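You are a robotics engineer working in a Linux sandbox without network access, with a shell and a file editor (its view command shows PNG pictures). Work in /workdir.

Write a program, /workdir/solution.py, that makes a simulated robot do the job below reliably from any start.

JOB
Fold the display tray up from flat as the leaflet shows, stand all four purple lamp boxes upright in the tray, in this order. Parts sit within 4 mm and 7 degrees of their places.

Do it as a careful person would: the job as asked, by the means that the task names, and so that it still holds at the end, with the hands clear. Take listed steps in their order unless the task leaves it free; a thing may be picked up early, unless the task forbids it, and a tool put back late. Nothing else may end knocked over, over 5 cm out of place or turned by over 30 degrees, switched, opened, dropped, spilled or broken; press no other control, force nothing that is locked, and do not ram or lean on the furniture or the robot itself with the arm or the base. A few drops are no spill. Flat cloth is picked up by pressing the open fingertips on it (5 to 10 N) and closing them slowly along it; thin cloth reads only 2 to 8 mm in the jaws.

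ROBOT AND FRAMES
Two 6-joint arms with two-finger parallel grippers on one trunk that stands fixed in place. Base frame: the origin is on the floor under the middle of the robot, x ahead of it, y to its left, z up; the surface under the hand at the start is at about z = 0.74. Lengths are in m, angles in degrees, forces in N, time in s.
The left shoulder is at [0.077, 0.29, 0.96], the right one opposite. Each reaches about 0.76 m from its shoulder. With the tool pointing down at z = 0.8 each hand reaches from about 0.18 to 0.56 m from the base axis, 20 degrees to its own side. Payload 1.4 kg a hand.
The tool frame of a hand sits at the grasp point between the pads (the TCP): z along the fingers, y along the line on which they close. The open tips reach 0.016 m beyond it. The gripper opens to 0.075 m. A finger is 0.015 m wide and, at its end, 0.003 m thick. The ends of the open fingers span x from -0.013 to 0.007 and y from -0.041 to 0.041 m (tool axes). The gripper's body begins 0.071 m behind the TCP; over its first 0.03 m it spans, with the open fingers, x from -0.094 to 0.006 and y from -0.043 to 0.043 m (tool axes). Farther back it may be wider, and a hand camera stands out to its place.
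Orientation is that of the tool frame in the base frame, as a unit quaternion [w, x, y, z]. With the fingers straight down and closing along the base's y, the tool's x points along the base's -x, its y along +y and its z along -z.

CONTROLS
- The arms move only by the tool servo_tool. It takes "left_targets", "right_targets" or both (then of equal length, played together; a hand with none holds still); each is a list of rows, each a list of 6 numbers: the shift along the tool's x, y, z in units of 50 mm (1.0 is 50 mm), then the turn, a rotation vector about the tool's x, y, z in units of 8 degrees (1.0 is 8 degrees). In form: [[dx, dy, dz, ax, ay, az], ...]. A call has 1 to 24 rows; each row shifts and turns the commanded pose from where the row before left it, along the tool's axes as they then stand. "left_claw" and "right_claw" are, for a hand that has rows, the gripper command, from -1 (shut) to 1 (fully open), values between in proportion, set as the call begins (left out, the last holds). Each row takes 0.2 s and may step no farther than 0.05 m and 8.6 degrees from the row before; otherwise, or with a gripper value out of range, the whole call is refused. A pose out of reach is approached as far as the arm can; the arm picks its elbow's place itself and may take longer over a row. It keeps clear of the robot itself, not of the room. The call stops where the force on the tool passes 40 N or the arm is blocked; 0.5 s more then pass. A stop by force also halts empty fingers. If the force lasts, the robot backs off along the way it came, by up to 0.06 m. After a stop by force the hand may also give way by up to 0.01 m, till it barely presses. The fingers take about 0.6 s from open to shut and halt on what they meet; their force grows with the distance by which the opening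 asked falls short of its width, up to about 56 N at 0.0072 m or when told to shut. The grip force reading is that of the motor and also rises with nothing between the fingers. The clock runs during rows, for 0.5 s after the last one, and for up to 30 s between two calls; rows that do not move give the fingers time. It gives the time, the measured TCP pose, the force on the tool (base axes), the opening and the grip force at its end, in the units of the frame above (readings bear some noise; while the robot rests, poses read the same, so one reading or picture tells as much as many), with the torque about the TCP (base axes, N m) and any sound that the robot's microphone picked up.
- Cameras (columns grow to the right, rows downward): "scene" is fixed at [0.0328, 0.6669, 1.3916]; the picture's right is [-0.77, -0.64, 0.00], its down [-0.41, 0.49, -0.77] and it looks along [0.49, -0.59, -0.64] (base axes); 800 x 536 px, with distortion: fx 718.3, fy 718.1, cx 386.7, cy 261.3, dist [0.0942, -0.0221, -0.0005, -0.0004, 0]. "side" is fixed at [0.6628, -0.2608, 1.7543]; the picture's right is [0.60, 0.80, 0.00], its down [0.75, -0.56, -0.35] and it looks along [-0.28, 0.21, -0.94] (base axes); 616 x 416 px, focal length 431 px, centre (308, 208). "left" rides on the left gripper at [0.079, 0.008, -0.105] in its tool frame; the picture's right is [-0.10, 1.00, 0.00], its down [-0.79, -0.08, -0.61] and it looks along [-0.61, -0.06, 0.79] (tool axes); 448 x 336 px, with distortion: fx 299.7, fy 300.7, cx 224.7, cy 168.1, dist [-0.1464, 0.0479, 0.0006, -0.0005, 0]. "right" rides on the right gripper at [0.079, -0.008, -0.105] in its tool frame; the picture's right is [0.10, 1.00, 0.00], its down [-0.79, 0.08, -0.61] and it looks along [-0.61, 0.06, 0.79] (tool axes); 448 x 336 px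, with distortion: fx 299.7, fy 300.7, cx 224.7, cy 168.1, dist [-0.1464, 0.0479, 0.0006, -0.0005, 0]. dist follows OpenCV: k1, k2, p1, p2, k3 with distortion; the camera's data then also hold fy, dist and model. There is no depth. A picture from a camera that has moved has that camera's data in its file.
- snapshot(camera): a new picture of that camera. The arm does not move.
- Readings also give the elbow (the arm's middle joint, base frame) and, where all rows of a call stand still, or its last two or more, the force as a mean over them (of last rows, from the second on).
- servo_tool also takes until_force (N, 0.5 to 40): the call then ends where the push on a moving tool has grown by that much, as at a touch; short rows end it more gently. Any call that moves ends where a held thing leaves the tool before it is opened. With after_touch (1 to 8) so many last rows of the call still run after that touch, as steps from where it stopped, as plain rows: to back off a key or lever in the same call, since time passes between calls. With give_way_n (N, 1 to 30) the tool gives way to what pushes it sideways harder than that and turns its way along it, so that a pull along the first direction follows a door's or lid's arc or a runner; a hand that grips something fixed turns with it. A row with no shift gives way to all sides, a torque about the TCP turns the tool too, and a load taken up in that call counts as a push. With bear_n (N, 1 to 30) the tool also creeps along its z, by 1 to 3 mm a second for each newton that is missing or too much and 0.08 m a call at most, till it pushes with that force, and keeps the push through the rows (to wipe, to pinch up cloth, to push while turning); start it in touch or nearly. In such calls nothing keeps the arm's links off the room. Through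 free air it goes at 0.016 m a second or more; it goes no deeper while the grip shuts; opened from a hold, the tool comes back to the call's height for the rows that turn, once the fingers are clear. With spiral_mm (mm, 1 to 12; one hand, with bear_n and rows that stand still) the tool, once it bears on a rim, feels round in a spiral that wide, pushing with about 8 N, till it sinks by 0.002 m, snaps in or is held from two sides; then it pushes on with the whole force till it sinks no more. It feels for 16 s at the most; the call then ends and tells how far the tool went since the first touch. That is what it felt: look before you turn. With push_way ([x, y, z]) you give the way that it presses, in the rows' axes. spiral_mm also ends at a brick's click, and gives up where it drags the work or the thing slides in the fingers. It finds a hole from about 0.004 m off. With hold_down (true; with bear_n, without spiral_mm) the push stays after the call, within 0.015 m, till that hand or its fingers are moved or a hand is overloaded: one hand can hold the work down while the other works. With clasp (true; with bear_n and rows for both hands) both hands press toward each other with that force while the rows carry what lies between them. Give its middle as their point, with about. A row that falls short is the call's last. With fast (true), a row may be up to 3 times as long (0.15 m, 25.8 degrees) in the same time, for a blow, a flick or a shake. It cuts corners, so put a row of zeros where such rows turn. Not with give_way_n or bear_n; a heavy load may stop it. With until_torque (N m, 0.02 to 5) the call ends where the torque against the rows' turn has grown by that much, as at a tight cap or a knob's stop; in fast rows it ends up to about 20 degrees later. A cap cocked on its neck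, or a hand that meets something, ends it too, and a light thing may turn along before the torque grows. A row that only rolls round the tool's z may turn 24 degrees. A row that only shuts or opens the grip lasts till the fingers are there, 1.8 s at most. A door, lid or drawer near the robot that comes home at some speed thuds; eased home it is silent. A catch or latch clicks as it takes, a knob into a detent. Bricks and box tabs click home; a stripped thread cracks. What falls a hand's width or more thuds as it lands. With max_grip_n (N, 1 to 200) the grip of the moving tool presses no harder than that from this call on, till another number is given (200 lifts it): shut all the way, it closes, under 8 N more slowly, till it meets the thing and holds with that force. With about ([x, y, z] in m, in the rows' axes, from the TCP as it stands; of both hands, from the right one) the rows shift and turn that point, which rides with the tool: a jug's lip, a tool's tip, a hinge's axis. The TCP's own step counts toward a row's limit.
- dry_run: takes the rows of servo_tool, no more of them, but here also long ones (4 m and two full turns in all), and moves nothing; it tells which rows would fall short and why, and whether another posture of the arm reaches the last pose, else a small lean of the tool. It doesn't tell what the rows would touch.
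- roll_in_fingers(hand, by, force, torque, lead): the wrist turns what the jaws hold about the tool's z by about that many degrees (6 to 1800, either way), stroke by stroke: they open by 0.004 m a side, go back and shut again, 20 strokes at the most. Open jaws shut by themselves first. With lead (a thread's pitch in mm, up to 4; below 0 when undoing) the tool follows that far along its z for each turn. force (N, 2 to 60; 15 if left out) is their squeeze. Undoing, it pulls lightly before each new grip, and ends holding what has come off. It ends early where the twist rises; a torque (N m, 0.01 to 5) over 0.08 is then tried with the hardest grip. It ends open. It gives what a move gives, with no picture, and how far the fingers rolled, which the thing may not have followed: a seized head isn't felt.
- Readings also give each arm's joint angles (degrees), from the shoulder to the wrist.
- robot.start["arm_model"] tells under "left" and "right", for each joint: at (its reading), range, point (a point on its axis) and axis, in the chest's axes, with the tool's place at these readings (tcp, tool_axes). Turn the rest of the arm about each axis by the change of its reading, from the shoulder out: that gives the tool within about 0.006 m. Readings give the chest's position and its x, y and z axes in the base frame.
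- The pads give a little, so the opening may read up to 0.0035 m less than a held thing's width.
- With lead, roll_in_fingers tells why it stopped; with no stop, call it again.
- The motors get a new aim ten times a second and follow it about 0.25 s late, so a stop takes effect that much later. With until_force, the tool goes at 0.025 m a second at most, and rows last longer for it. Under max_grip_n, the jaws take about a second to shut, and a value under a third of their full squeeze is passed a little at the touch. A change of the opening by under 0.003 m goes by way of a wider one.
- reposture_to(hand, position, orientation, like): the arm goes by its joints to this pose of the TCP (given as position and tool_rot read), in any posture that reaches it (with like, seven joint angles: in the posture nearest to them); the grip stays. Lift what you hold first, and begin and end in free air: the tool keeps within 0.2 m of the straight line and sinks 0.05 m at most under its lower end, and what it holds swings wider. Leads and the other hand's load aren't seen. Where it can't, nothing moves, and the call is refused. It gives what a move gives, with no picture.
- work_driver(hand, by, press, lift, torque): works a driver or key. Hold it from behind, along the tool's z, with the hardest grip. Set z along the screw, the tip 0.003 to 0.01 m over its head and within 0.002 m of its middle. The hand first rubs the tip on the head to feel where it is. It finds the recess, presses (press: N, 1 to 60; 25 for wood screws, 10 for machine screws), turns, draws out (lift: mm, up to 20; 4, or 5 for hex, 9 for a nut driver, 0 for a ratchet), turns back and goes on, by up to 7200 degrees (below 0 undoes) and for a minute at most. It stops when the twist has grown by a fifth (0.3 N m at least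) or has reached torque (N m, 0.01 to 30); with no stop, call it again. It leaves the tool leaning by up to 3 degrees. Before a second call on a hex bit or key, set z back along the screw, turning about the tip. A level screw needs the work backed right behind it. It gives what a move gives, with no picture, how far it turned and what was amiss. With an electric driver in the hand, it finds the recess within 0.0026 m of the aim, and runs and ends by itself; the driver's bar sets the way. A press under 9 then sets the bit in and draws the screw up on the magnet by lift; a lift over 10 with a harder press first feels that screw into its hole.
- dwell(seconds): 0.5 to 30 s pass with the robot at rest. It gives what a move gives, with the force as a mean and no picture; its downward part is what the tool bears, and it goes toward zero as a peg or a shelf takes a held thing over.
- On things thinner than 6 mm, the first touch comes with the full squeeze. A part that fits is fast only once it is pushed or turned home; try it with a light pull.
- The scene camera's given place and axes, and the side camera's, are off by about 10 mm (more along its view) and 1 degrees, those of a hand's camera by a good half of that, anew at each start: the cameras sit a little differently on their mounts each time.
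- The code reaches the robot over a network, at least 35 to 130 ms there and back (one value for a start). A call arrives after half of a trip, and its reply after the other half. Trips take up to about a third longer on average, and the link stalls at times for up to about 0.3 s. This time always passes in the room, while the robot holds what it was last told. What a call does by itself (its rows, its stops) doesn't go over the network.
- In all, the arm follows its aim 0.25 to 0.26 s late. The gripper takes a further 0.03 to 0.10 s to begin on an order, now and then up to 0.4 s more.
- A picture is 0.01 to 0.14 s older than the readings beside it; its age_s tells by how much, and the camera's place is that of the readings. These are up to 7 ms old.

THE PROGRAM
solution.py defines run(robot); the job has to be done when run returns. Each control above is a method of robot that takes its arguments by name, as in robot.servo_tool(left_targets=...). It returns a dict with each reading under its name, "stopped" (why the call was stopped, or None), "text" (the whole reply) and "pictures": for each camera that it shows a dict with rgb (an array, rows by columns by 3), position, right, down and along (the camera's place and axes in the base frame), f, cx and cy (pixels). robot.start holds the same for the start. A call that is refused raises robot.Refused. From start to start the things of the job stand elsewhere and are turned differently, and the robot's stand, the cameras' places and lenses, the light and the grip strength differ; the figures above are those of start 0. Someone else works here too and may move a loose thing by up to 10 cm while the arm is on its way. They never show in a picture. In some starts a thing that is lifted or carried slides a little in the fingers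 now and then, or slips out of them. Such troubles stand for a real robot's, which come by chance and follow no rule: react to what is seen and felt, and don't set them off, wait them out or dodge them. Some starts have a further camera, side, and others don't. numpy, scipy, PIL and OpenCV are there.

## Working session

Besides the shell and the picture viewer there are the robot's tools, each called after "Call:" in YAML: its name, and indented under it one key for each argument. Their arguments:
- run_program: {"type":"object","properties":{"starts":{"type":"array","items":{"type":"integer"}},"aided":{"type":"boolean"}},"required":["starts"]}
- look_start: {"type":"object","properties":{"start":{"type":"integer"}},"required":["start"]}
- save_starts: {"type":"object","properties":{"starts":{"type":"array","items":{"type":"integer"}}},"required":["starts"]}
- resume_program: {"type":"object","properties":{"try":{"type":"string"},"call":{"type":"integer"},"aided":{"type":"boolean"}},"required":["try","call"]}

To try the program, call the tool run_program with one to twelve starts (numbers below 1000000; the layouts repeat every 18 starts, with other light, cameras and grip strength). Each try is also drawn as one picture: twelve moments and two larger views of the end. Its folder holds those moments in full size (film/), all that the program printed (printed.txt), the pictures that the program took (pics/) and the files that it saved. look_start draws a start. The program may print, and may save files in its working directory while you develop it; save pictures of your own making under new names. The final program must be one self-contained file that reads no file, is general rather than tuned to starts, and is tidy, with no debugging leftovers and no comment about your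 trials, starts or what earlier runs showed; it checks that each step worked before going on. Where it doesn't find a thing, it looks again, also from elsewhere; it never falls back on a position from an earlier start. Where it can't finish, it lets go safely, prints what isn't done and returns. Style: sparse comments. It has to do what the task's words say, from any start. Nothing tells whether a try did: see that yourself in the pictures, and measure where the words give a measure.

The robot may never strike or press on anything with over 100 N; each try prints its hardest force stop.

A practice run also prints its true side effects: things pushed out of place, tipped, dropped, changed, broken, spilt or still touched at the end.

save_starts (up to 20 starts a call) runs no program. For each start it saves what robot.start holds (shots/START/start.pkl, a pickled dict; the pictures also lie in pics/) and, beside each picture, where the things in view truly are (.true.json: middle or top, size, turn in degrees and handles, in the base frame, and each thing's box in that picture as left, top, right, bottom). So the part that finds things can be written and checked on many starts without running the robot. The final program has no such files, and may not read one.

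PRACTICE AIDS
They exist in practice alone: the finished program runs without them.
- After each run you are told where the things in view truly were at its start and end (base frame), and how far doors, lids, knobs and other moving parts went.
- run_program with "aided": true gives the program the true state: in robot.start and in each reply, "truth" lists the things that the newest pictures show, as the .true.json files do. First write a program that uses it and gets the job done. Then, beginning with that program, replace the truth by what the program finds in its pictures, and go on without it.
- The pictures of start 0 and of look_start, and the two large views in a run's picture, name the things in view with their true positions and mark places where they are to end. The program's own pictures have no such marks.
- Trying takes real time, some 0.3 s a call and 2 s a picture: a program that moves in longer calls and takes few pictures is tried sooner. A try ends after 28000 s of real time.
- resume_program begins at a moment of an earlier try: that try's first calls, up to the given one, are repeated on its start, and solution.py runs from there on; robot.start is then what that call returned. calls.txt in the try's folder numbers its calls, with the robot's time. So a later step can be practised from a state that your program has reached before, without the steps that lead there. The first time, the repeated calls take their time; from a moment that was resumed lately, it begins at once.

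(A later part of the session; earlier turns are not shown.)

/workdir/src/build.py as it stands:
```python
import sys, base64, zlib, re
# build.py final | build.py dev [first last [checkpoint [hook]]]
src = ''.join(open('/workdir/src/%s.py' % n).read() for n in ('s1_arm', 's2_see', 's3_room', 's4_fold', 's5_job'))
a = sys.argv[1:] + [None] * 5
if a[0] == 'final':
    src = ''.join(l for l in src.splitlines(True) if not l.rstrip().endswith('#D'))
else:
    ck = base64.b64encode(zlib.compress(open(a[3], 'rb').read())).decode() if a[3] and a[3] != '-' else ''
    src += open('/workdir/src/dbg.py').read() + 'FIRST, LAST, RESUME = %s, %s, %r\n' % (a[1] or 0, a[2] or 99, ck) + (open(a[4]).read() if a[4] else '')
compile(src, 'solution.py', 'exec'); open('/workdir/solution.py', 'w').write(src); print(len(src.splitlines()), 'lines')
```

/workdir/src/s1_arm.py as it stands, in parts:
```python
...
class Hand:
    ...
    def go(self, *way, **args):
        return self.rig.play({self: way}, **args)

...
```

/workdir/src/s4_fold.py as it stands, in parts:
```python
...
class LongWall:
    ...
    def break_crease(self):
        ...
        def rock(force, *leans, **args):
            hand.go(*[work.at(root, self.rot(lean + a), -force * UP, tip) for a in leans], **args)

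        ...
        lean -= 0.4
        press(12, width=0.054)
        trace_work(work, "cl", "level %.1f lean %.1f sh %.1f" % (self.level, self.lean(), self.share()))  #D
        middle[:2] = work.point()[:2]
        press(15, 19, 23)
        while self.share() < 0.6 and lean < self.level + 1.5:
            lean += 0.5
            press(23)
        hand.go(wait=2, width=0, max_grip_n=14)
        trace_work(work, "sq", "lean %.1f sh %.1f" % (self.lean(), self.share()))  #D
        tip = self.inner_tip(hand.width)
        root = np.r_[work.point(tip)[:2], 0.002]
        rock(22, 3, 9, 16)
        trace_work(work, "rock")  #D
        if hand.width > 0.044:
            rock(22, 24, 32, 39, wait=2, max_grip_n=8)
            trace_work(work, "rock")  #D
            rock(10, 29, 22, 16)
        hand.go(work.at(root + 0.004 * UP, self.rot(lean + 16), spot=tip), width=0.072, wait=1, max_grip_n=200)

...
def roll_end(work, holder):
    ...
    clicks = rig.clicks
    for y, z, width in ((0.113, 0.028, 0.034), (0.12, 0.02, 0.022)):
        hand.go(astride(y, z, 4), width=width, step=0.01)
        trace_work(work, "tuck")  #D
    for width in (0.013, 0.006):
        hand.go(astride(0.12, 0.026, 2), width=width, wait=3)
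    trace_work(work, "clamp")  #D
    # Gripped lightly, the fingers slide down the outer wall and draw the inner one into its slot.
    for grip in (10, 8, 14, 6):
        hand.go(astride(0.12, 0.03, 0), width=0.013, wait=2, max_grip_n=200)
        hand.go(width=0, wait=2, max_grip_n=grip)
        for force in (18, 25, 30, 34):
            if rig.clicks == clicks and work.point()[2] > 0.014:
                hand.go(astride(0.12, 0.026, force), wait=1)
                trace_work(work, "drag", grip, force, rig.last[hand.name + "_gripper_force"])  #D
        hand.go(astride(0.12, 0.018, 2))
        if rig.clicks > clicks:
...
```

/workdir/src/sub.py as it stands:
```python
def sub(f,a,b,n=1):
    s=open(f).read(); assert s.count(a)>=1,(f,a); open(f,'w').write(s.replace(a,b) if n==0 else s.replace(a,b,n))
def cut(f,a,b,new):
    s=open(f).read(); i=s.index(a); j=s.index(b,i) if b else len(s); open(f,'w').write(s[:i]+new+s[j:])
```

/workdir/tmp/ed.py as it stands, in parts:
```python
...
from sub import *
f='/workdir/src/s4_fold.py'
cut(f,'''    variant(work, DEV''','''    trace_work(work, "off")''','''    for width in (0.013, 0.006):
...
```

```bash
cd /workdir; cat > /workdir/src/lg.sh <<'E'
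#!/bin/bash
# lg.sh run [from-pattern] [exclude-regex]
sed -n "/${2:-=====}/,\$p" /workdir/runs/$1/log.txt | grep -v -E "${3:-^NOTHING}" | sed -E 's/ [lr](be|fe|ow|iw|wt)=(88|89|90|91)//g; s/T\[/[/' | cut -c1-${W:-190}
E
chmod +x src/lg.sh; grep -E "drag|click|STOP" runs/044_start0/log.txt | cut -c1-100;  src/lg.sh 044_start0 "squaring"
```

```text
253/494 drag r [ -5.  121.5  19.8] F [  1   0 -14] w 8.8 10 18 19.9 | bw=81 fw=89 lbe=83 lfe=85 rbe=
254/495 drag r [ -4.9 122.   18.8] F [  1   1 -20] w 8.8 10 25 20.0 | bw=81 fw=89 lbe=83 lfe=85 rbe=
255/496 drag r [ -5.1 121.6  17.5] F [  2  -1 -26] w 9.0 10 30 19.8 | bw=81 fw=89 lbe=83 lfe=85 rbe=
256/497   EXTRA heard click
256/497 drag r [ -5.1 122.1  16.2] F [  0   0 -28] w 9.0 10 34 21.1 | bw=81 fw=89 lbe=83 lfe=85 rbe=
289/548 drag l [ -3.5 120.9  22.3] F [  0   1 -15] w 9.0 10 18 12.4 | bw=82 fw=89 lbe=89 lfe=89 liw=
290/549   EXTRA heard click
290/549 drag l [ -3.8 120.7  20.6] F [  0   0 -20] w 9.2 10 25 12.6 | bw=82 fw=89 lbe=89 lfe=89 liw=
297/560 ===== squaring the walls | bw=82 fw=91 liw=99 lwt=80 riw=99 rwt=80 [0.387, 0.001, 3, 0] [-1.3 -0.  -0.4 -0.4 -1.1 -0.6 -0.6 -0.8 -0.3] [-0.4  0.3 -0.4  3.7 -3.4  0.   0.   0.  -0.2]
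300/565 fit l sur 6 hits 105 sh 0.95 fw=92 lfe=83 bw=82 lbe=87 [0.381 -0.009 1.6] | bw=82 fw=91 liw=99 lwt=80 riw=99 rwt=80 [0.387, 0.001, 3, 0]
302/567 fit l sur 1 hits 110 sh 0.93 fw=92 lfe=83 bw=82 lbe=87 [0.381 -0.008 1.7] | bw=82 fw=91 liw=99 lwt=80 riw=99 rwt=80 [0.387, 0.001, 3, 0]
305/572 hold l [45.6 35.9 13.9] F [ -2   1 -19] w 2.0 | bw=91 fw=91 liw=99 lwt=80 riw=99 rwt=80 [0.388, 0.0, 3, 0]
308/576 released l [ 43.5  64.8 111.2] F [-6  2  1] w 45.2 | bw=91 fw=91 liw=99 lwt=80 riw=99 rwt=80 [0.387, 0.0, 3, 0]
310/578 fit l sur 0 hits 119 sh 0.90 fw=92 lfe=83 bw=92 lbe=87 [0.382 -0.009 1.6] | bw=91 fw=91 liw=99 lwt=80 riw=99 rwt=80 [0.387, 0.0, 3, 0]
312/580 fit l sur 1 hits 124 sh 0.92 fw=92 lfe=83 bw=92 lbe=87 [0.381 -0.009 1.6] | bw=91 fw=91 liw=99 lwt=80 riw=99 rwt=80 [0.387, 0.0, 3, 0]
314/582 fit l sur 0 hits 124 sh 0.92 fw=92 lfe=83 bw=92 lbe=87 [0.382 -0.009 1.6] | bw=91 fw=91 liw=99 lwt=80 riw=99 rwt=80 [0.387, 0.0, 3, 0]
316/587 seat l [ -1.2 124.4  55.2] F [  1  -1 -26] w 0.0 | bw=91 fw=91 riw=99 rwt=80 [0.387, 0.0, 3, 0]
320/594 fit r sur 1 hits 137 sh 1.00 fw=92 lfe=83 bw=92 lbe=87 [0.382 -0.010 1.8] | bw=91 fw=91 riw=99 rwt=80 [0.388, 0.0, 4, 0]
322/599 seat r [  0.2 122.8  52.4] F [ -1   0 -24] w 0.0 | bw=91 fw=91 [0.388, 0.0, 4, 0]
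323/601 ===== standing the boxes in the tray | bw=91 fw=91 [0.388, 0.0, 4, 0] [-1.3 -0.  -0.4 -0.4 -0.9 -0.7 -0.6 -0.8 -0.3] [-0.4  0.3 -0.5  3.7 -3.4  0.   0.  -0.  -0.2]
325/602 fit r sur 1 hits 134 sh 1.00 fw=92 lfe=83 rfe=87 bw=92 lbe=87 [0.383 -0.012 1.6] | bw=91 fw=91 [0.388, 0.0, 4, 0]
327/607 face 1.00 [ 0.57  -0.34  -4.399] err [-10.8 -18.4] yaw -1 z 0.788 tilt 0
327/607 plan right yaw -4 lean 25 (array([ 0.385, -0.091]), np.float64(91.5639521309698))
329/609 face 1.00 [ 0.57  -0.34  -4.399] err [-11.5 -18.4] yaw -1 z 0.788 tilt 0
332/613 took 0.42 [ 0.571 -0.339 -2.899] [ 0.659 -0.135  2.776] 0.0528 err [-11.1 -17. ] yaw -1 z 0.789 tilt 0
336/622 fit l sur 2 hits 139 sh 0.97 fw=92 lfe=83 rfe=87 bw=91 lbe=87 [0.382 -0.012 1.8] | bw=91 fw=91 [0.388, 0.0, 4, 0]
337/622 steady 0.85 [0 1] [ 0.385 -0.093 91.564] z 0.861 err [-9.  -7.3] yaw -1 z 0.862 tilt 0
338/624 reach 0.072 [ 0.385 -0.092 91.564] [-0.6  1.3 -0.9] err [-9.  -7.4] yaw -1 z 0.863 tilt 0
339/625 reach 0.064 [ 0.385 -0.09  91.564] [-1.  -0.7 -3.2] err [-8.6 -6.3] yaw -2 z 0.857 tilt 1
340/626 reach 0.040 [ 0.385 -0.09  91.564] [-0.5 -0.9 -2.2] err [-9.  -7.2] yaw -2 z 0.832 tilt 1
341/627 reach 0.012 [ 0.385 -0.091 91.564] [-0.5  0.1 -3.3] err [-9.1 -8.1] yaw -2 z 0.805 tilt 0
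342/628 reach 0.008 [ 0.383 -0.1   91.564] [ 1.9 -1.4 -0.6] err [-8.1 -8.6] yaw -2 z 0.798 tilt 0
343/630 reach -0.001 [ 0.386 -0.1   91.564] [-1.6 -0.7 -4.6] err [-7.6 -8.4] yaw -2 z 0.794 tilt 1
346/632 stowed 1.00 [ 0.387 -0.102 91.564] [ 0.002 -0.09 ] [ 0.002 -0.089] err [ -7.9 -11. ] yaw -2 z 0.791 tilt 0
349/637 fit l sur 0 hits 116 sh 0.88 fw=92 lfe=83 rfe=87 bw=91 lbe=87 [0.382 -0.013 2.1] | bw=91 fw=91 [0.388, -0.002, 4, 0]
351/641 face 1.00 [0.544 0.351 3.   ] err [  4.  -14.7] yaw -1 z 0.788 tilt 0
351/641 plan left yaw -87 lean 12 (array([0.38 , 0.066]), np.float64(-87.86146292047856))
353/646 face 0.98 [0.545 0.352 3.   ] err [  4.7 -13.8] yaw -1 z 0.788 tilt 0
356/649 took 0.66 [0.546 0.349 3.   ] [-4.982 -0.108 -0.102] 0.0528 err [  6.1 -17.5] yaw -1 z 0.790 tilt 0
359/658 fit r sur 1 hits 142 sh 0.99 fw=92 lfe=83 rfe=87 bw=91 lbe=87 [0.382 -0.013 2.0] | bw=91 fw=91 [0.388, -0.002, 4, 0]
360/658 steady 0.86 [0 0] [  0.377   0.067 -87.861] z 0.858 err [ -2.6 -13.3] yaw -1 z 0.859 tilt 1
361/659 reach 0.072 [  0.377   0.067 -87.861] [ 2.3 -0.8  2.7] err [ -3.1 -13.4] yaw -1 z 0.859 tilt 1
362/660 reach 0.064 [  0.382   0.064 -87.861] [-2.5  1.4 -1.9] err [ -2.3 -13.6] yaw -1 z 0.855 tilt 1
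363/661 reach 0.040 [  0.38    0.065 -87.861] [-0.4  0.6 -1.8] err [ -2.4 -13.8] yaw -1 z 0.831 tilt 0
364/662 reach 0.012 [  0.378   0.065 -87.861] [ 0.9  0.4 -1.4] err [ -1.7 -14.6] yaw -1 z 0.803 tilt 0
365/664 reach 0.008 [  0.378   0.075 -87.861] [1.1 0.5 2.8] err [ -1.2 -12.7] yaw -1 z 0.795 tilt 0
366/665 reach -0.001 [  0.379   0.075 -87.861] [-0.3  0.8 -2.6] err [ -0.9 -13. ] yaw -1 z 0.792 tilt 0
369/668 stowed 1.00 [  0.378   0.076 -87.861] [-0.    0.09] [0.    0.089] err [ -1.6 -11.6] yaw -1 z 0.791 tilt 0
372/673 fit r sur 0 hits 128 sh 0.93 fw=92 lfe=83 rfe=87 bw=91 lbe=87 [0.382 -0.012 2.0] | bw=91 fw=91 [0.388, -0.001, 4, 0]
374/677 face 1.00 [  0.508  -0.506 -24.734] err [-16.2 -18.3] yaw -2 z 0.788 tilt 0
374/677 plan right yaw -25 lean 12 (array([ 0.383, -0.036]), np.float64(91.99595052101881))
376/679 face 1.00 [  0.507  -0.506 -24.734] err [-16.9 -18.3] yaw -2 z 0.788 tilt 0
379/683 took 0.68 [  0.508  -0.506 -24.734] [0.083 0.208 1.771] 0.0526 err [-16.2 -18.3] yaw -2 z 0.788 tilt 0
383/694 fit l sur 0 hits 128 sh 0.95 fw=92 lfe=83 rfe=87 bw=91 lbe=87 [0.382 -0.013 1.9] | bw=91 fw=91 [0.388, -0.001, 4, 0]
384/694 steady 0.87 [0 0] [ 0.385 -0.037 91.996] z 0.908 err [-6.3 -8.1] yaw -1 z 0.910 tilt 1
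385/695 reach 0.119 [ 0.385 -0.037 91.996] [-2.3  0.3 -0.3] err [-6.  -7.9] yaw -1 z 0.910 tilt 1
386/696 reach 0.107 [ 0.383 -0.037 91.996] [-0.3  0.3 -0.4] err [-7. -8.] yaw -2 z 0.898 tilt 0
387/698 reach 0.085 [ 0.383 -0.037 91.996] [ 0.   0.1 -2.5] err [-7.3 -7.8] yaw -2 z 0.878 tilt 1
388/699 reach 0.064 [ 0.383 -0.036 91.996] [-0.7 -0.3 -3.6] err [-6.6 -7.4] yaw -2 z 0.859 tilt 1
389/700 reach 0.040 [ 0.383 -0.035 91.996] [-0.5 -1.5 -3.8] err [-6.8 -7.2] yaw -2 z 0.835 tilt 1
390/702 reach 0.012 [ 0.382 -0.037 91.996] [ 0.4  0.4 -3.5] err [-6.7 -8.1] yaw -2 z 0.807 tilt 1
391/703 reach 0.008 [ 0.38  -0.046 91.996] [ 3.2 -0.2  1.1] err [-6.2 -9.4] yaw -2 z 0.798 tilt 0
392/704 reach -0.001 [ 0.385 -0.046 91.996] [-2.4 -1.  -3.7] err [-5.6 -9.7] yaw -2 z 0.794 tilt 1
395/707 stowed 0.77 [ 0.385 -0.046 92.496] [ 0.002 -0.033] [ 0.002 -0.033] err [ -5.6 -10.4] yaw -2 z 0.791 tilt 0
398/712 fit l sur 0 hits 120 sh 0.85 fw=92 lfe=83 rfe=87 bw=91 lbe=87 [0.383 -0.013 2.0] | bw=91 fw=91 [0.388, -0.002, 4, 0]
400/717 face 1.00 [ 0.413  0.499 29.396] err [  7.7 -12.5] yaw -3 z 0.788 tilt 0
400/717 plan left yaw -61 lean 12 (array([0.382, 0.014]), np.float64(-87.99367962491309))
402/721 face 1.00 [ 0.414  0.501 29.396] err [  9.1 -10.2] yaw -3 z 0.788 tilt 0
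405/725 took 0.50 [ 0.418  0.502 30.896] [-1.383 -2.176  1.22 ] 0.0528 err [13.5 -9.5] yaw -0 z 0.789 tilt 0
409/734 fit r sur 0 hits 131 sh 0.97 fw=92 lfe=83 rfe=87 bw=91 lbe=87 [0.383 -0.013 1.9] | bw=91 fw=91 [0.388, -0.002, 4, 0]
410/734 steady 0.84 [0 0] [  0.381   0.014 -87.994] z 0.906 err [ -1.6 -11.6] yaw -2 z 0.904 tilt 0
411/736 reach 0.119 [  0.382   0.014 -87.994] [-0.4  0.9 -0.1] err [ -1.7 -11.2] yaw -2 z 0.906 tilt 0
412/737 reach 0.107 [  0.379   0.016 -87.994] [ 2.7 -1.3  1.8] err [ -1.8 -11.1] yaw -2 z 0.892 tilt 1
413/738 reach 0.085 [  0.382   0.014 -87.994] [-0.4  0.6 -2.8] err [ -0.7 -11. ] yaw -2 z 0.875 tilt 0
414/739 reach 0.064 [  0.382   0.014 -87.994] [ 0.3  0.4 -1.6] err [ -1.4 -11.7] yaw -2 z 0.852 tilt 0
415/741 reach 0.040 [  0.381   0.014 -87.994] [ 0.6  0.6 -2.2] err [ -0.7 -12. ] yaw -2 z 0.829 tilt 0
416/742 reach 0.012 [  0.383   0.014 -87.994] [-0.9  0.8 -2.6] err [ -0.2 -12.2] yaw -2 z 0.802 tilt 0
417/743 reach 0.008 [  0.381   0.016 -87.994] [ 0.6 -1.  -1.5] err [ -0.7 -11.4] yaw -2 z 0.797 tilt 1
418/744 reach -0.001 [  0.383   0.014 -87.994] [-1.   0.5 -5.5] err [ -0.1 -11.9] yaw -2 z 0.791 tilt 0
421/747 stowed 1.00 [  0.38    0.013 -87.994] [-0.002  0.027] [0.001 0.027] err [ -3.1 -12.6] yaw -2 z 0.791 tilt 0
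421/747 ===== end | bw=91 fw=91 [0.388, -0.002, 4, 0] [-1.4 -0.  -0.5 -0.5 -1.1 -0.8 -0.7 -0.8 -0.3] [-0.4  0.2 -0.4  3.6 -3.5 -0.1  0.1  0.  -0.2]
```

View /workdir/runs/044_start0/film.png

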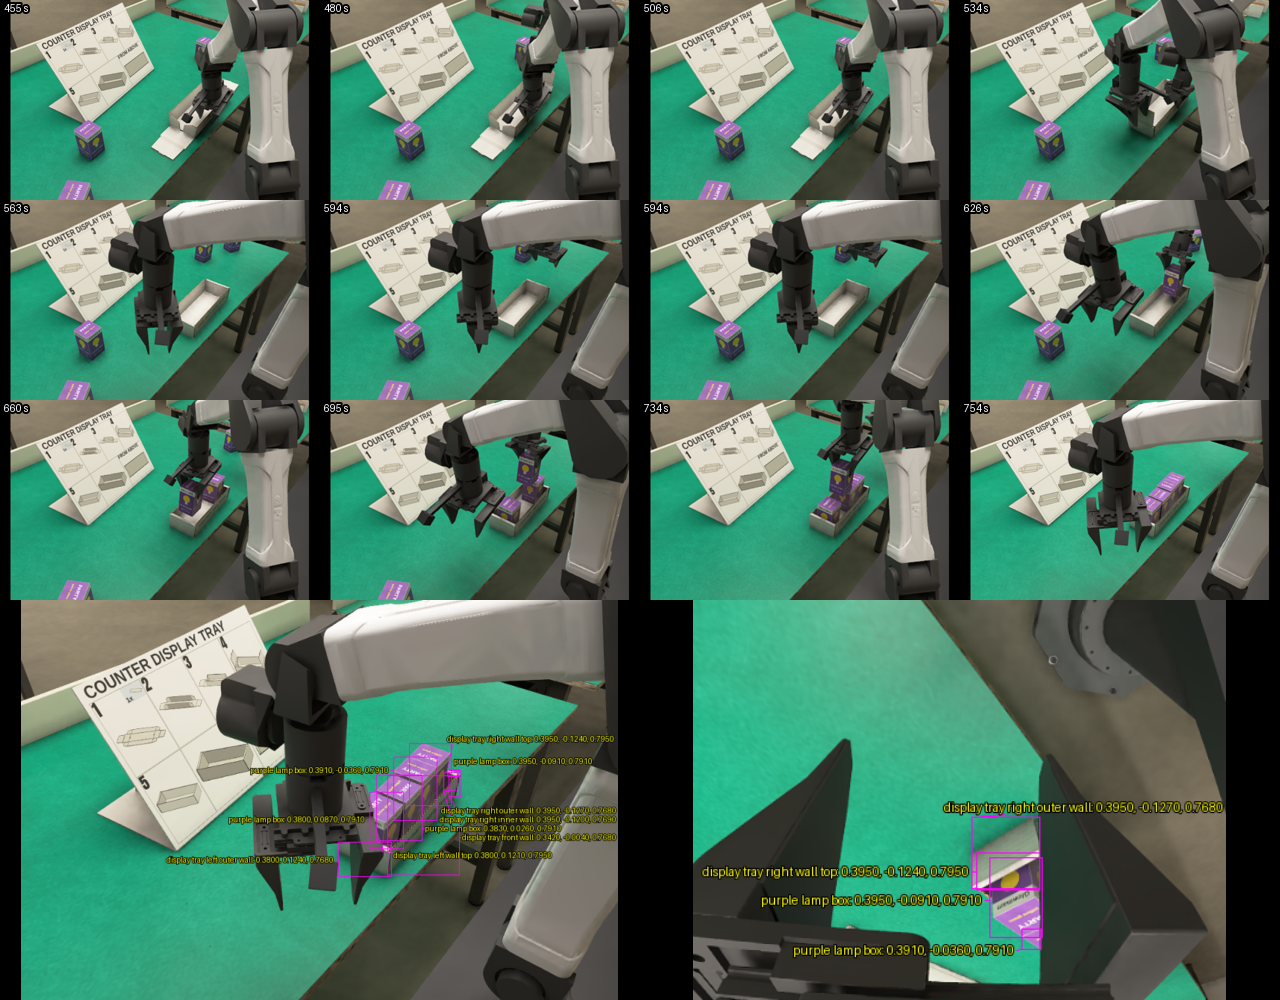

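```bash
cd /workdir/src; python3 - <<'E'
import sys; sys.path.insert(0,'/workdir/src')
from sub import *
sub('s4_fold.py','for grip in (10, 8, 14, 6):','for grip in (7, 10, 5, 13):')
sub('s4_fold.py','rock(22, 24, 32, 39, wait=2, max_grip_n=8)','rock(22, 24, 32, 39, wait=2)')
sub('s4_fold.py','hand.go(wait=2, width=0, max_grip_n=14)','hand.go(wait=2, width=0, max_grip_n=12)')
E
python3 build.py dev
```

```text
1474 lines
```

Call:
run_program:
  starts: [1,2,3,4,5,7]
  aided: true

```text
start 1: the program ran to its end; ended at 1455 s after 841 calls; force stops 0; side effects: none; picture: runs/045_start1/film.png
truly, at the start (base frame, m): display tray middle [0.39, -0.09, 0.741], turned -101.0 degrees; purple lamp box middle [0.215, 0.101, 0.788], turned 90.0 degrees; purple lamp box middle [0.215, 0.018, 0.788], turned -77.0 degrees; purple lamp box middle [0.477, -0.409, 0.788], turned -13.0 degrees; purple lamp box middle [0.383, -0.457, 0.788], turned 89.0 degrees; display tray front wall middle [0.318, -0.077, 0.741], turned to -0.0 degrees (shut 90.0, open 0.0); display tray left front ear middle [0.346, 0.063, 0.741], turned to 0.0 degrees (shut 90.0, open 0.0); display tray right inner wall middle [0.351, -0.298, 0.741], turned to -0.0 degrees (shut 90.0, open 0.0); display tray right wall top middle [0.357, -0.27, 0.741], turned to -0.0 degrees (shut 90.0, open 0.0); display tray right outer wall middle [0.362, -0.24, 0.741], turned to 0.0 degrees (shut 90.0, open 0.0); display tray right front ear middle [0.294, -0.217, 0.741], turned to 0.0 degrees (shut 90.0, open 0.0); display tray left outer wall middle [0.418, 0.059, 0.741], turned to 0.0 degrees (shut 90.0, open 0.0); display tray left wall top middle [0.423, 0.089, 0.741], turned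 to -0.0 degrees (shut 90.0, open 0.0); display tray right back ear middle [0.434, -0.243, 0.741], turned to 0.0 degrees (shut 90.0, open 0.0); display tray left inner wall middle [0.429, 0.117, 0.741], turned to -0.0 degrees (shut 90.0, open 0.0); display tray back wall middle [0.462, -0.104, 0.741], turned to -0.0 degrees (shut 90.0, open 0.0)
truly, at the end (base frame, m): display tray middle [0.373, 0.011, 0.741], turned -87.0 degrees; purple lamp box middle [0.37, 0.046, 0.791], turned 2.0 degrees; purple lamp box middle [0.37, 0.1, 0.791], turned -178.0 degrees; purple lamp box middle [0.376, -0.078, 0.791], turned 93.0 degrees; purple lamp box middle [0.374, -0.02, 0.791], turned 93.0 degrees; display tray left wall top middle [0.368, 0.134, 0.795], turned to 89.5 degrees (shut 90.0, open 0.0); display tray right wall top middle [0.379, -0.112, 0.795], turned to 89.0 degrees (shut 90.0, open 0.0); display tray left front ear middle [0.342, 0.132, 0.766], turned to 89.4 degrees (shut 90.0, open 0.0); display tray left outer wall middle [0.368, 0.137, 0.768], turned to 89.5 degrees (shut 90.0, open 0.0); display tray right front ear middle [0.353, -0.113, 0.766], turned to 89.4 degrees (shut 90.0, open 0.0); display tray left inner wall middle [0.368, 0.13, 0.769], turned to 89.7 degrees (shut 90.0, open 0.0); display tray right outer wall middle [0.379, -0.115, 0.768], turned to 89.5 degrees (shut 90.0, open 0.0); display tray left back ear middle [0.394, 0.135, 0.766], turned to 89.4 degrees (shut 90.0, open 0.0); display tray right inner wall middle [0.379, -0.108, 0.769], turned to 90.2 degrees (shut 90.0, open 0.0); display tray right back ear middle [0.405, -0.11, 0.766], turned to 89.4 degrees (shut 90.0, open 0.0); display tray front wall middle [0.327,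 0.009, 0.768], turned to 91.4 degrees (shut 90.0, open 0.0)
truly, parts that move: display tray front wall turns from 90 (shut) to 0 (open) degrees: -0 at the start, -0 to 140.2 on the way, 91.4 at the end; display tray left front ear turns from 90 (shut) to 0 (open) degrees: 0 at the start, -7.7 to 142.1 on the way, 89.4 at the end; display tray right inner wall turns from 90 (shut) to 0 (open) degrees: -0 at the start, -0 to 111.6 on the way, 90.2 at the end; display tray right wall top turns from 90 (shut) to 0 (open) degrees: -0 at the start, -0 to 89.3 on the way, 89 at the end; display tray right outer wall turns from 90 (shut) to 0 (open) degrees: 0 at the start, 0 to 90.5 on the way, 89.5 at the end; display tray right front ear turns from 90 (shut) to 0 (open) degrees: 0 at the start, -7.7 to 143.2 on the way, 89.4 at the end; display tray left outer wall turns from 90 (shut) to 0 (open) degrees: 0 at the start, 0 to 90.5 on the way, 89.5 at the end; display tray left wall top turns from 90 (shut) to 0 (open) degrees: -0 at the start, -0.1 to 89.6 on the way, 89.5 at the end

start 2: the program ran to its end; ended at 300 s after 215 calls; force stops 0; side effects: none; picture: runs/045_start2/film.png
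truly, at the start (base frame, m): display tray middle [0.488, -0.172, 0.741], turned 128.0 degrees; purple lamp box middle [0.476, 0.083, 0.788], turned -166.0 degrees; purple lamp box middle [0.622, 0.052, 0.788], turned 146.0 degrees; purple lamp box middle [0.521, -0.464, 0.788], turned 158.0 degrees; purple lamp box middle [0.426, -0.365, 0.788], turned 27.0 degrees; display tray back wall middle [0.43, -0.216, 0.741], turned to -0.0 degrees (shut 90.0, open 0.0); display tray right back ear middle [0.344, -0.103, 0.741], turned to 0.0 degrees (shut 90.0, open 0.0); display tray right outer wall middle [0.395, -0.051, 0.741], turned to 0.0 degrees (shut 90.0, open 0.0); display tray right wall top middle [0.376, -0.027, 0.741], turned to -0.0 degrees (shut 90.0, open 0.0); display tray left back ear middle [0.518, -0.328, 0.741], turned to 0.0 degrees (shut 90.0, open 0.0); display tray right inner wall middle [0.359, -0.004, 0.741], turned to -0.0 degrees (shut 90.0, open 0.0); display tray front wall middle [0.546, -0.127, 0.741], turned to -0.0 degrees (shut 90.0, open 0.0); display tray right front ear middle [0.457, -0.015, 0.741], turned to 0.0 degrees (shut 90.0, open 0.0); display tray left outer wall middle [0.581, -0.293, 0.741], turned to 0.0 degrees (shut 90.0, open 0.0); display tray left wall top middle [0.599, -0.316, 0.741], turned to -0.0 degrees (shut 90.0, open 0.0); display tray left front ear middle [0.631, -0.241, 0.741], turned to 0.0 degrees (shut 90.0, open 0.0)
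truly, at the end (base frame, m): display tray middle [0.488, -0.172, 0.741], turned 128.0 degrees; purple lamp box middle [0.476, 0.083, 0.788], turned -166.0 degrees; purple lamp box middle [0.624, 0.053, 0.788], turned 148.0 degrees; purple lamp box middle [0.518, -0.497, 0.788], turned 156.0 degrees; purple lamp box middle [0.396, -0.5, 0.788], turned 59.0 degrees; display tray back wall middle [0.43, -0.216, 0.741], turned to -0.0 degrees (shut 90.0, open 0.0); display tray left back ear middle [0.518, -0.328, 0.741], turned to 0.0 degrees (shut 90.0, open 0.0); display tray right back ear middle [0.344, -0.103, 0.741], turned to 0.0 degrees (shut 90.0, open 0.0); display tray left outer wall middle [0.581, -0.293, 0.741], turned to 0.0 degrees (shut 90.0, open 0.0); display tray left wall top middle [0.599, -0.316, 0.741], turned to -0.0 degrees (shut 90.0, open 0.0); display tray right outer wall middle [0.395, -0.051, 0.741], turned to 0.0 degrees (shut 90.0, open 0.0); display tray left inner wall middle [0.616, -0.339, 0.741], turned to -0.0 degrees (shut 90.0, open 0.0); display tray right wall top middle [0.376, -0.027, 0.741], turned to -0.0 degrees (shut 90.0, open 0.0); display tray front wall middle [0.546, -0.127, 0.741], turned to -0.0 degrees (shut 90.0, open 0.0); display tray right inner wall middle [0.359, -0.004, 0.741], turned to -0.0 degrees (shut 90.0, open 0.0); display tray left front ear middle [0.631, -0.241, 0.741], turned to 0.0 degrees (shut 90.0, open 0.0)
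truly, parts that move: display tray back wall turns from 90 (shut) to 0 (open) degrees: -0 at the start, -0 to -0 on the way, -0 at the end; display tray right back ear turns from 90 (shut) to 0 (open) degrees: 0 at the start, 0 to 0 on the way, 0 at the end; display tray right outer wall turns from 90 (shut) to 0 (open) degrees: 0 at the start, 0 to 0 on the way, 0 at the end; display tray right wall top turns from 90 (shut) to 0 (open) degrees: -0 at the start, -0 to -0 on the way, -0 at the end; display tray left back ear turns from 90 (shut) to 0 (open) degrees: 0 at the start, 0 to 0 on the way, 0 at the end; display tray right inner wall turns from 90 (shut) to 0 (open) degrees: -0 at the start, -0 to -0 on the way, -0 at the end; display tray front wall turns from 90 (shut) to 0 (open) degrees: -0 at the start, -0 to -0 on the way, -0 at the end; display tray right front ear turns from 90 (shut) to 0 (open) degrees: 0 at the start, 0 to 0 on the way, 0 at the end
Stopped while clearing room to work: boxes are still in the way. Not done: clearing room to work, raising the front wall, raising the back wall, turning in the ears, locking the end walls, squaring the walls, standing the boxes in the tray.

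start 3: the program ran to its end; ended at 496 s after 317 calls; force stops 2, the hardest at 40 N; side effects: none; picture: runs/045_start3/film.png
truly, at the start (base frame, m): display tray middle [0.527, 0.013, 0.741], turned -91.0 degrees; purple lamp box middle [0.359, -0.014, 0.788], turned 91.0 degrees; purple lamp box middle [0.393, 0.18, 0.788], turned -11.0 degrees; purple lamp box middle [0.411, -0.383, 0.788], turned -106.0 degrees; purple lamp box middle [0.388, -0.235, 0.788], turned -24.0 degrees; display tray right front ear middle [0.452, -0.127, 0.741], turned to 0.0 degrees (shut 90.0, open 0.0); display tray right inner wall middle [0.522, -0.198, 0.741], turned to -0.0 degrees (shut 90.0, open 0.0); display tray right wall top middle [0.523, -0.169, 0.741], turned to -0.0 degrees (shut 90.0, open 0.0); display tray right outer wall middle [0.523, -0.139, 0.741], turned to 0.0 degrees (shut 90.0, open 0.0); display tray right back ear middle [0.595, -0.131, 0.741], turned to 0.0 degrees (shut 90.0, open 0.0); display tray front wall middle [0.454, 0.015, 0.741], turned to -0.0 degrees (shut 90.0, open 0.0); display tray left inner wall middle [0.532, 0.225, 0.741], turned to -0.0 degrees (shut 90.0, open 0.0); display tray left wall top middle [0.531, 0.196, 0.741], turned to -0.0 degrees (shut 90.0, open 0.0); display tray left front ear middle [0.459, 0.157, 0.741], turned to 0.0 degrees (shut 90.0, open 0.0); display tray left outer wall middle [0.53, 0.166, 0.741], turned to 0.0 degrees (shut 90.0, open 0.0); display tray back wall middle [0.6, 0.012, 0.741], turned to -0.0 degrees (shut 90.0, open 0.0)
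truly, at the end (base frame, m): display tray middle [0.48, -0.01, 0.741], turned -75.0 degrees; purple lamp box middle [0.583, -0.325, 0.788], turned 87.0 degrees; purple lamp box middle [0.509, 0.49, 0.788], turned 17.0 degrees; purple lamp box middle [0.484, -0.494, 0.788], turned -115.0 degrees; purple lamp box middle [0.377, -0.495, 0.788], turned -33.0 degrees; display tray left inner wall middle [0.427, 0.195, 0.742], turned to -0.0 degrees (shut 90.0, open 0.0); display tray left wall top middle [0.434, 0.167, 0.742], turned to -0.0 degrees (shut 90.0, open 0.0); display tray right front ear middle [0.447, -0.166, 0.744], turned to 0.4 degrees (shut 90.0, open 0.0); display tray left front ear middle [0.375, 0.11, 0.744], turned to 1.2 degrees (shut 90.0, open 0.0); display tray left outer wall middle [0.442, 0.138, 0.742], turned to 0.5 degrees (shut 90.0, open 0.0); display tray right inner wall middle [0.534, -0.214, 0.742], turned to 0.0 degrees (shut 90.0, open 0.0); display tray right wall top middle [0.526, -0.186, 0.742], turned to -0.0 degrees (shut 90.0, open 0.0); display tray left back ear middle [0.513, 0.146, 0.742], turned to 0.1 degrees (shut 90.0, open 0.0); display tray right outer wall middle [0.519, -0.157, 0.742], turned to 0.2 degrees (shut 90.0, open 0.0); display tray front wall middle [0.41, -0.028, 0.744], turned to 5.3 degrees (shut 90.0, open 0.0); display tray right back ear middle [0.585, -0.129, 0.742], turned to 0.1 degrees (shut 90.0, open 0.0)
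truly, parts that move: display tray right front ear turns from 90 (shut) to 0 (open) degrees: 0 at the start, 0 to 0.4 on the way, 0.4 at the end; display tray right inner wall turns from 90 (shut) to 0 (open) degrees: -0 at the start, -0 to -0 on the way, 0 at the end; display tray right wall top turns from 90 (shut) to 0 (open) degrees: -0 at the start, -0 to -0 on the way, -0 at the end; display tray right outer wall turns from 90 (shut) to 0 (open) degrees: 0 at the start, 0 to 0.3 on the way, 0.2 at the end; display tray right back ear turns from 90 (shut) to 0 (open) degrees: 0 at the start, -0.1 to 0.2 on the way, 0.1 at the end; display tray front wall turns from 90 (shut) to 0 (open) degrees: -0 at the start, -0.1 to 16 on the way, 5.3 at the end; display tray left inner wall turns from 90 (shut) to 0 (open) degrees: -0 at the start, -0.1 to 0.1 on the way, -0 at the end; display tray left wall top turns from 90 (shut) to 0 (open) degrees: -0 at the start, -0.1 to 0.2 on the way, -0 at the end
Stopped while raising the front wall: it won't stay up. Not done: raising the front wall, raising the back wall, turning in the ears, locking the end walls, squaring the walls, standing the boxes in the tray.

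start 4: the program ran to its end; ended at 1165 s after 735 calls; force stops 1, the hardest at 40 N; side effects: none; picture: runs/045_start4/film.png
truly, at the start (base frame, m): display tray middle [0.45, -0.003, 0.741], turned -73.0 degrees; purple lamp box middle [0.437, 0.366, 0.788], turned -159.0 degrees; purple lamp box middle [0.635, 0.286, 0.788], turned -118.0 degrees; purple lamp box middle [0.603, -0.319, 0.788], turned 151.0 degrees; purple lamp box middle [0.347, -0.261, 0.788], turned -51.0 degrees; display tray right front ear middle [0.424, -0.16, 0.741], turned to 0.0 degrees (shut 90.0, open 0.0); display tray front wall middle [0.38, -0.024, 0.741], turned to -0.0 degrees (shut 90.0, open 0.0); display tray right outer wall middle [0.495, -0.149, 0.741], turned to 0.0 degrees (shut 90.0, open 0.0); display tray right wall top middle [0.504, -0.177, 0.741], turned to -0.0 degrees (shut 90.0, open 0.0); display tray right inner wall middle [0.512, -0.205, 0.741], turned to -0.0 degrees (shut 90.0, open 0.0); display tray right back ear middle [0.56, -0.118, 0.741], turned to 0.0 degrees (shut 90.0, open 0.0); display tray left front ear middle [0.34, 0.112, 0.741], turned to 0.0 degrees (shut 90.0, open 0.0); display tray back wall middle [0.52, 0.019, 0.741], turned to -0.0 degrees (shut 90.0, open 0.0); display tray left outer wall middle [0.406, 0.143, 0.741], turned to 0.0 degrees (shut 90.0, open 0.0); display tray left inner wall middle [0.388, 0.199, 0.741], turned to -0.0 degrees (shut 90.0, open 0.0); display tray left wall top middle [0.397, 0.172, 0.741], turned to -0.0 degrees (shut 90.0, open 0.0)
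truly, at the end (base frame, m): display tray middle [0.409, -0.013, 0.741], turned -91.0 degrees; purple lamp box middle [0.563, 0.368, 0.788], turned -172.0 degrees; purple lamp box middle [0.643, 0.298, 0.788], turned -117.0 degrees; purple lamp box middle [0.407, -0.102, 0.791], turned -91.0 degrees; purple lamp box middle [0.3, -0.505, 0.788], turned -41.0 degrees; display tray right wall top middle [0.406, -0.135, 0.795], turned to 89.3 degrees (shut 90.0, open 0.0); display tray right front ear middle [0.38, -0.135, 0.766], turned to 89.4 degrees (shut 90.0, open 0.0); display tray right outer wall middle [0.406, -0.139, 0.768], turned to 89.5 degrees (shut 90.0, open 0.0); display tray right inner wall middle [0.406, -0.131, 0.769], turned to 89.9 degrees (shut 90.0, open 0.0); display tray left wall top middle [0.412, 0.11, 0.795], turned to 89.5 degrees (shut 90.0, open 0.0); display tray right back ear middle [0.432, -0.136, 0.766], turned to 89.4 degrees (shut 90.0, open 0.0); display tray left front ear middle [0.386, 0.111, 0.766], turned to 89.4 degrees (shut 90.0, open 0.0); display tray left outer wall middle [0.412, 0.113, 0.768], turned to 89.5 degrees (shut 90.0, open 0.0); display tray left inner wall middle [0.412, 0.106, 0.769], turned to 89.8 degrees (shut 90.0, open 0.0); display tray left back ear middle [0.438, 0.109, 0.766], turned to 89.4 degrees (shut 90.0, open 0.0); display tray front wall middle [0.363, -0.012, 0.768], turned to 91.4 degrees (shut 90.0, open 0.0)
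truly, parts that move: display tray right front ear turns from 90 (shut) to 0 (open) degrees: 0 at the start, -2.4 to 147 on the way, 89.4 at the end; display tray front wall turns from 90 (shut) to 0 (open) degrees: -0 at the start, -0 to 136.4 on the way, 91.4 at the end; display tray right outer wall turns from 90 (shut) to 0 (open) degrees: 0 at the start, 0 to 90.5 on the way, 89.5 at the end; display tray right wall top turns from 90 (shut) to 0 (open) degrees: -0 at the start, -0 to 89.3 on the way, 89.3 at the end; display tray right inner wall turns from 90 (shut) to 0 (open) degrees: -0 at the start, -0 to 112.8 on the way, 89.9 at the end; display tray right back ear turns from 90 (shut) to 0 (open) degrees: 0 at the start, -2.3 to 139.9 on the way, 89.4 at the end; display tray left front ear turns from 90 (shut) to 0 (open) degrees: 0 at the start, -2.4 to 147.3 on the way, 89.4 at the end; display tray back wall turns from 90 (shut) to 0 (open) degrees: -0 at the start, -0 to 136.3 on the way, 91.4 at the end
Stopped while standing the boxes in the tray: only 1 of the four are in. Not done: standing the boxes in the tray.

start 5: the program ran to its end; ended at 702 s after 393 calls; force stops 0; side effects: none; picture: runs/045_start5/film.png
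truly, at the start (base frame, m): display tray middle [0.367, -0.108, 0.741], turned 131.0 degrees; purple lamp box middle [0.497, 0.083, 0.788], turned 124.0 degrees; purple lamp box middle [0.269, 0.167, 0.788], turned 19.0 degrees; purple lamp box middle [0.284, -0.345, 0.788], turned -9.0 degrees; purple lamp box middle [0.475, -0.39, 0.788], turned -63.0 degrees; display tray right outer wall middle [0.268, 0.008, 0.741], turned to 0.0 degrees (shut 90.0, open 0.0); display tray right wall top middle [0.249, 0.031, 0.741], turned to -0.0 degrees (shut 90.0, open 0.0); display tray right inner wall middle [0.23, 0.053, 0.741], turned to -0.0 degrees (shut 90.0, open 0.0); display tray right front ear middle [0.329, 0.047, 0.741], turned to 0.0 degrees (shut 90.0, open 0.0); display tray right back ear middle [0.22, -0.046, 0.741], turned to 0.0 degrees (shut 90.0, open 0.0); display tray left back ear middle [0.406, -0.262, 0.741], turned to 0.0 degrees (shut 90.0, open 0.0); display tray left outer wall middle [0.466, -0.224, 0.741], turned to 0.0 degrees (shut 90.0, open 0.0); display tray back wall middle [0.312, -0.155, 0.741], turned to -0.0 degrees (shut 90.0, open 0.0); display tray front wall middle [0.423, -0.06, 0.741], turned to -0.0 degrees (shut 90.0, open 0.0); display tray left wall top middle [0.486, -0.246, 0.741], turned to -0.0 degrees (shut 90.0, open 0.0); display tray left inner wall middle [0.505, -0.268, 0.741], turned to -0.0 degrees (shut 90.0, open 0.0)
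truly, at the end (base frame, m): display tray middle [0.36, 0.009, 0.741], turned 97.0 degrees; purple lamp box middle [0.577, 0.228, 0.788], turned 84.0 degrees; purple lamp box middle [0.544, 0.35, 0.788], turned 7.0 degrees; purple lamp box middle [0.302, -0.496, 0.788], turned -41.0 degrees; purple lamp box middle [0.549, -0.379, 0.788], turned -98.0 degrees; display tray right wall top middle [0.346, 0.131, 0.795], turned to 78.4 degrees (shut 90.0, open 0.0); display tray right outer wall middle [0.345, 0.134, 0.768], turned to 89.6 degrees (shut 90.0, open 0.0); display tray right back ear middle [0.32, 0.128, 0.766], turned to 89.4 degrees (shut 90.0, open 0.0); display tray left wall top middle [0.374, -0.113, 0.795], turned to 79.4 degrees (shut 90.0, open 0.0); display tray right inner wall middle [0.346, 0.127, 0.77], turned to 100.7 degrees (shut 90.0, open 0.0); display tray right front ear middle [0.376, 0.135, 0.769], turned to 89.3 degrees (shut 90.0, open 0.0); display tray left back ear middle [0.349, -0.116, 0.766], turned to 89.4 degrees (shut 90.0, open 0.0); display tray left outer wall middle [0.375, -0.116, 0.768], turned to 89.5 degrees (shut 90.0, open 0.0); display tray left inner wall middle [0.374, -0.109, 0.77], turned to 99.7 degrees (shut 90.0, open 0.0); display tray left front ear middle [0.405, -0.109, 0.769], turned to 89.6 degrees (shut 90.0, open 0.0); display tray back wall middle [0.315, 0.004, 0.768], turned to 91.4 degrees (shut 90.0, open 0.0)
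truly, parts that move: display tray right outer wall turns from 90 (shut) to 0 (open) degrees: 0 at the start, 0 to 90.5 on the way, 89.6 at the end; display tray right wall top turns from 90 (shut) to 0 (open) degrees: -0 at the start, -0.1 to 83.1 on the way, 78.4 at the end; display tray right inner wall turns from 90 (shut) to 0 (open) degrees: -0 at the start, -0 to 111.5 on the way, 100.7 at the end; display tray right front ear turns from 90 (shut) to 0 (open) degrees: 0 at the start, -1.7 to 139.5 on the way, 89.3 at the end; display tray right back ear turns from 90 (shut) to 0 (open) degrees: 0 at the start, -7.6 to 135.5 on the way, 89.4 at the end; display tray left back ear turns from 90 (shut) to 0 (open) degrees: 0 at the start, -7.6 to 145.1 on the way, 89.4 at the end; display tray left outer wall turns from 90 (shut) to 0 (open) degrees: 0 at the start, -0.1 to 90.5 on the way, 89.5 at the end; display tray back wall turns from 90 (shut) to 0 (open) degrees: -0 at the start, -0 to 140.2 on the way, 91.4 at the end
Stopped while squaring the walls: a long wall won't stay upright. Not done: squaring the walls, standing the boxes in the tray.

start 7: the program ran to its end; ended at 1296 s after 821 calls; force stops 1, the hardest at 45 N; side effects: none; picture: runs/045_start7/film.png
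truly, at the start (base frame, m): display tray middle [0.512, -0.013, 0.741], turned -90.0 degrees; purple lamp box middle [0.375, 0.126, 0.788], turned -124.0 degrees; purple lamp box middle [0.58, 0.284, 0.788], turned 42.0 degrees; purple lamp box middle [0.618, -0.292, 0.788], turned 79.0 degrees; purple lamp box middle [0.596, -0.474, 0.788], turned -127.0 degrees; display tray left front ear middle [0.44, 0.13, 0.741], turned to 0.0 degrees (shut 90.0, open 0.0); display tray front wall middle [0.439, -0.013, 0.741], turned to -0.0 degrees (shut 90.0, open 0.0); display tray left outer wall middle [0.512, 0.14, 0.741], turned to 0.0 degrees (shut 90.0, open 0.0); display tray left wall top middle [0.512, 0.169, 0.741], turned to -0.0 degrees (shut 90.0, open 0.0); display tray left inner wall middle [0.512, 0.198, 0.741], turned to -0.0 degrees (shut 90.0, open 0.0); display tray left back ear middle [0.583, 0.129, 0.741], turned to 0.0 degrees (shut 90.0, open 0.0); display tray right front ear middle [0.44, -0.155, 0.741], turned to 0.0 degrees (shut 90.0, open 0.0); display tray back wall middle [0.585, -0.013, 0.741], turned to -0.0 degrees (shut 90.0, open 0.0); display tray right outer wall middle [0.511, -0.165, 0.741], turned to 0.0 degrees (shut 90.0, open 0.0); display tray right wall top middle [0.511, -0.195, 0.741], turned to -0.0 degrees (shut 90.0, open 0.0); display tray right back ear middle [0.583, -0.155, 0.741], turned to 0.0 degrees (shut 90.0, open 0.0)
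truly, at the end (base frame, m): display tray middle [0.432, -0.015, 0.741], turned -92.0 degrees; purple lamp box middle [0.432, 0.074, 0.791], turned 178.0 degrees; purple lamp box middle [0.522, 0.488, 0.788], turned 23.0 degrees; purple lamp box middle [0.424, -0.104, 0.791], turned 177.0 degrees; purple lamp box middle [0.6, -0.465, 0.788], turned -126.0 degrees; display tray right wall top middle [0.428, -0.138, 0.795], turned to 90.4 degrees (shut 90.0, open 0.0); display tray right front ear middle [0.402, -0.137, 0.766], turned to 89.4 degrees (shut 90.0, open 0.0); display tray left wall top middle [0.436, 0.108, 0.795], turned to 89.5 degrees (shut 90.0, open 0.0); display tray right outer wall middle [0.427, -0.141, 0.768], turned to 89.5 degrees (shut 90.0, open 0.0); display tray left front ear middle [0.41, 0.108, 0.766], turned to 89.4 degrees (shut 90.0, open 0.0); display tray right inner wall middle [0.428, -0.134, 0.769], turned to 88.8 degrees (shut 90.0, open 0.0); display tray left outer wall middle [0.436, 0.111, 0.768], turned to 89.5 degrees (shut 90.0, open 0.0); display tray left inner wall middle [0.436, 0.104, 0.769], turned to 89.7 degrees (shut 90.0, open 0.0); display tray right back ear middle [0.453, -0.139, 0.766], turned to 89.4 degrees (shut 90.0, open 0.0); display tray left back ear middle [0.462, 0.107, 0.766], turned to 89.4 degrees (shut 90.0, open 0.0); display tray front wall middle [0.386, -0.013, 0.768], turned to 91.4 degrees (shut 90.0, open 0.0)
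truly, parts that move: display tray left front ear turns from 90 (shut) to 0 (open) degrees: 0 at the start, -4.5 to 148.2 on the way, 89.4 at the end; display tray front wall turns from 90 (shut) to 0 (open) degrees: -0 at the start, -0 to 139.1 on the way, 91.4 at the end; display tray left outer wall turns from 90 (shut) to 0 (open) degrees: 0 at the start, -0.1 to 90.5 on the way, 89.5 at the end; display tray left wall top turns from 90 (shut) to 0 (open) degrees: -0 at the start, -0 to 89.7 on the way, 89.5 at the end; display tray left inner wall turns from 90 (shut) to 0 (open) degrees: -0 at the start, -0 to 110.4 on the way, 89.7 at the end; display tray left back ear turns from 90 (shut) to 0 (open) degrees: 0 at the start, -1.4 to 149.2 on the way, 89.4 at the end; display tray right front ear turns from 90 (shut) to 0 (open) degrees: 0 at the start, -4.5 to 138.2 on the way, 89.4 at the end; display tray back wall turns from 90 (shut) to 0 (open) degrees: -0 at the start, -0 to 134.8 on the way, 91.4 at the end
Stopped while standing the boxes in the tray: only 2 of the four are in. Not done: standing the boxes in the tray.
```

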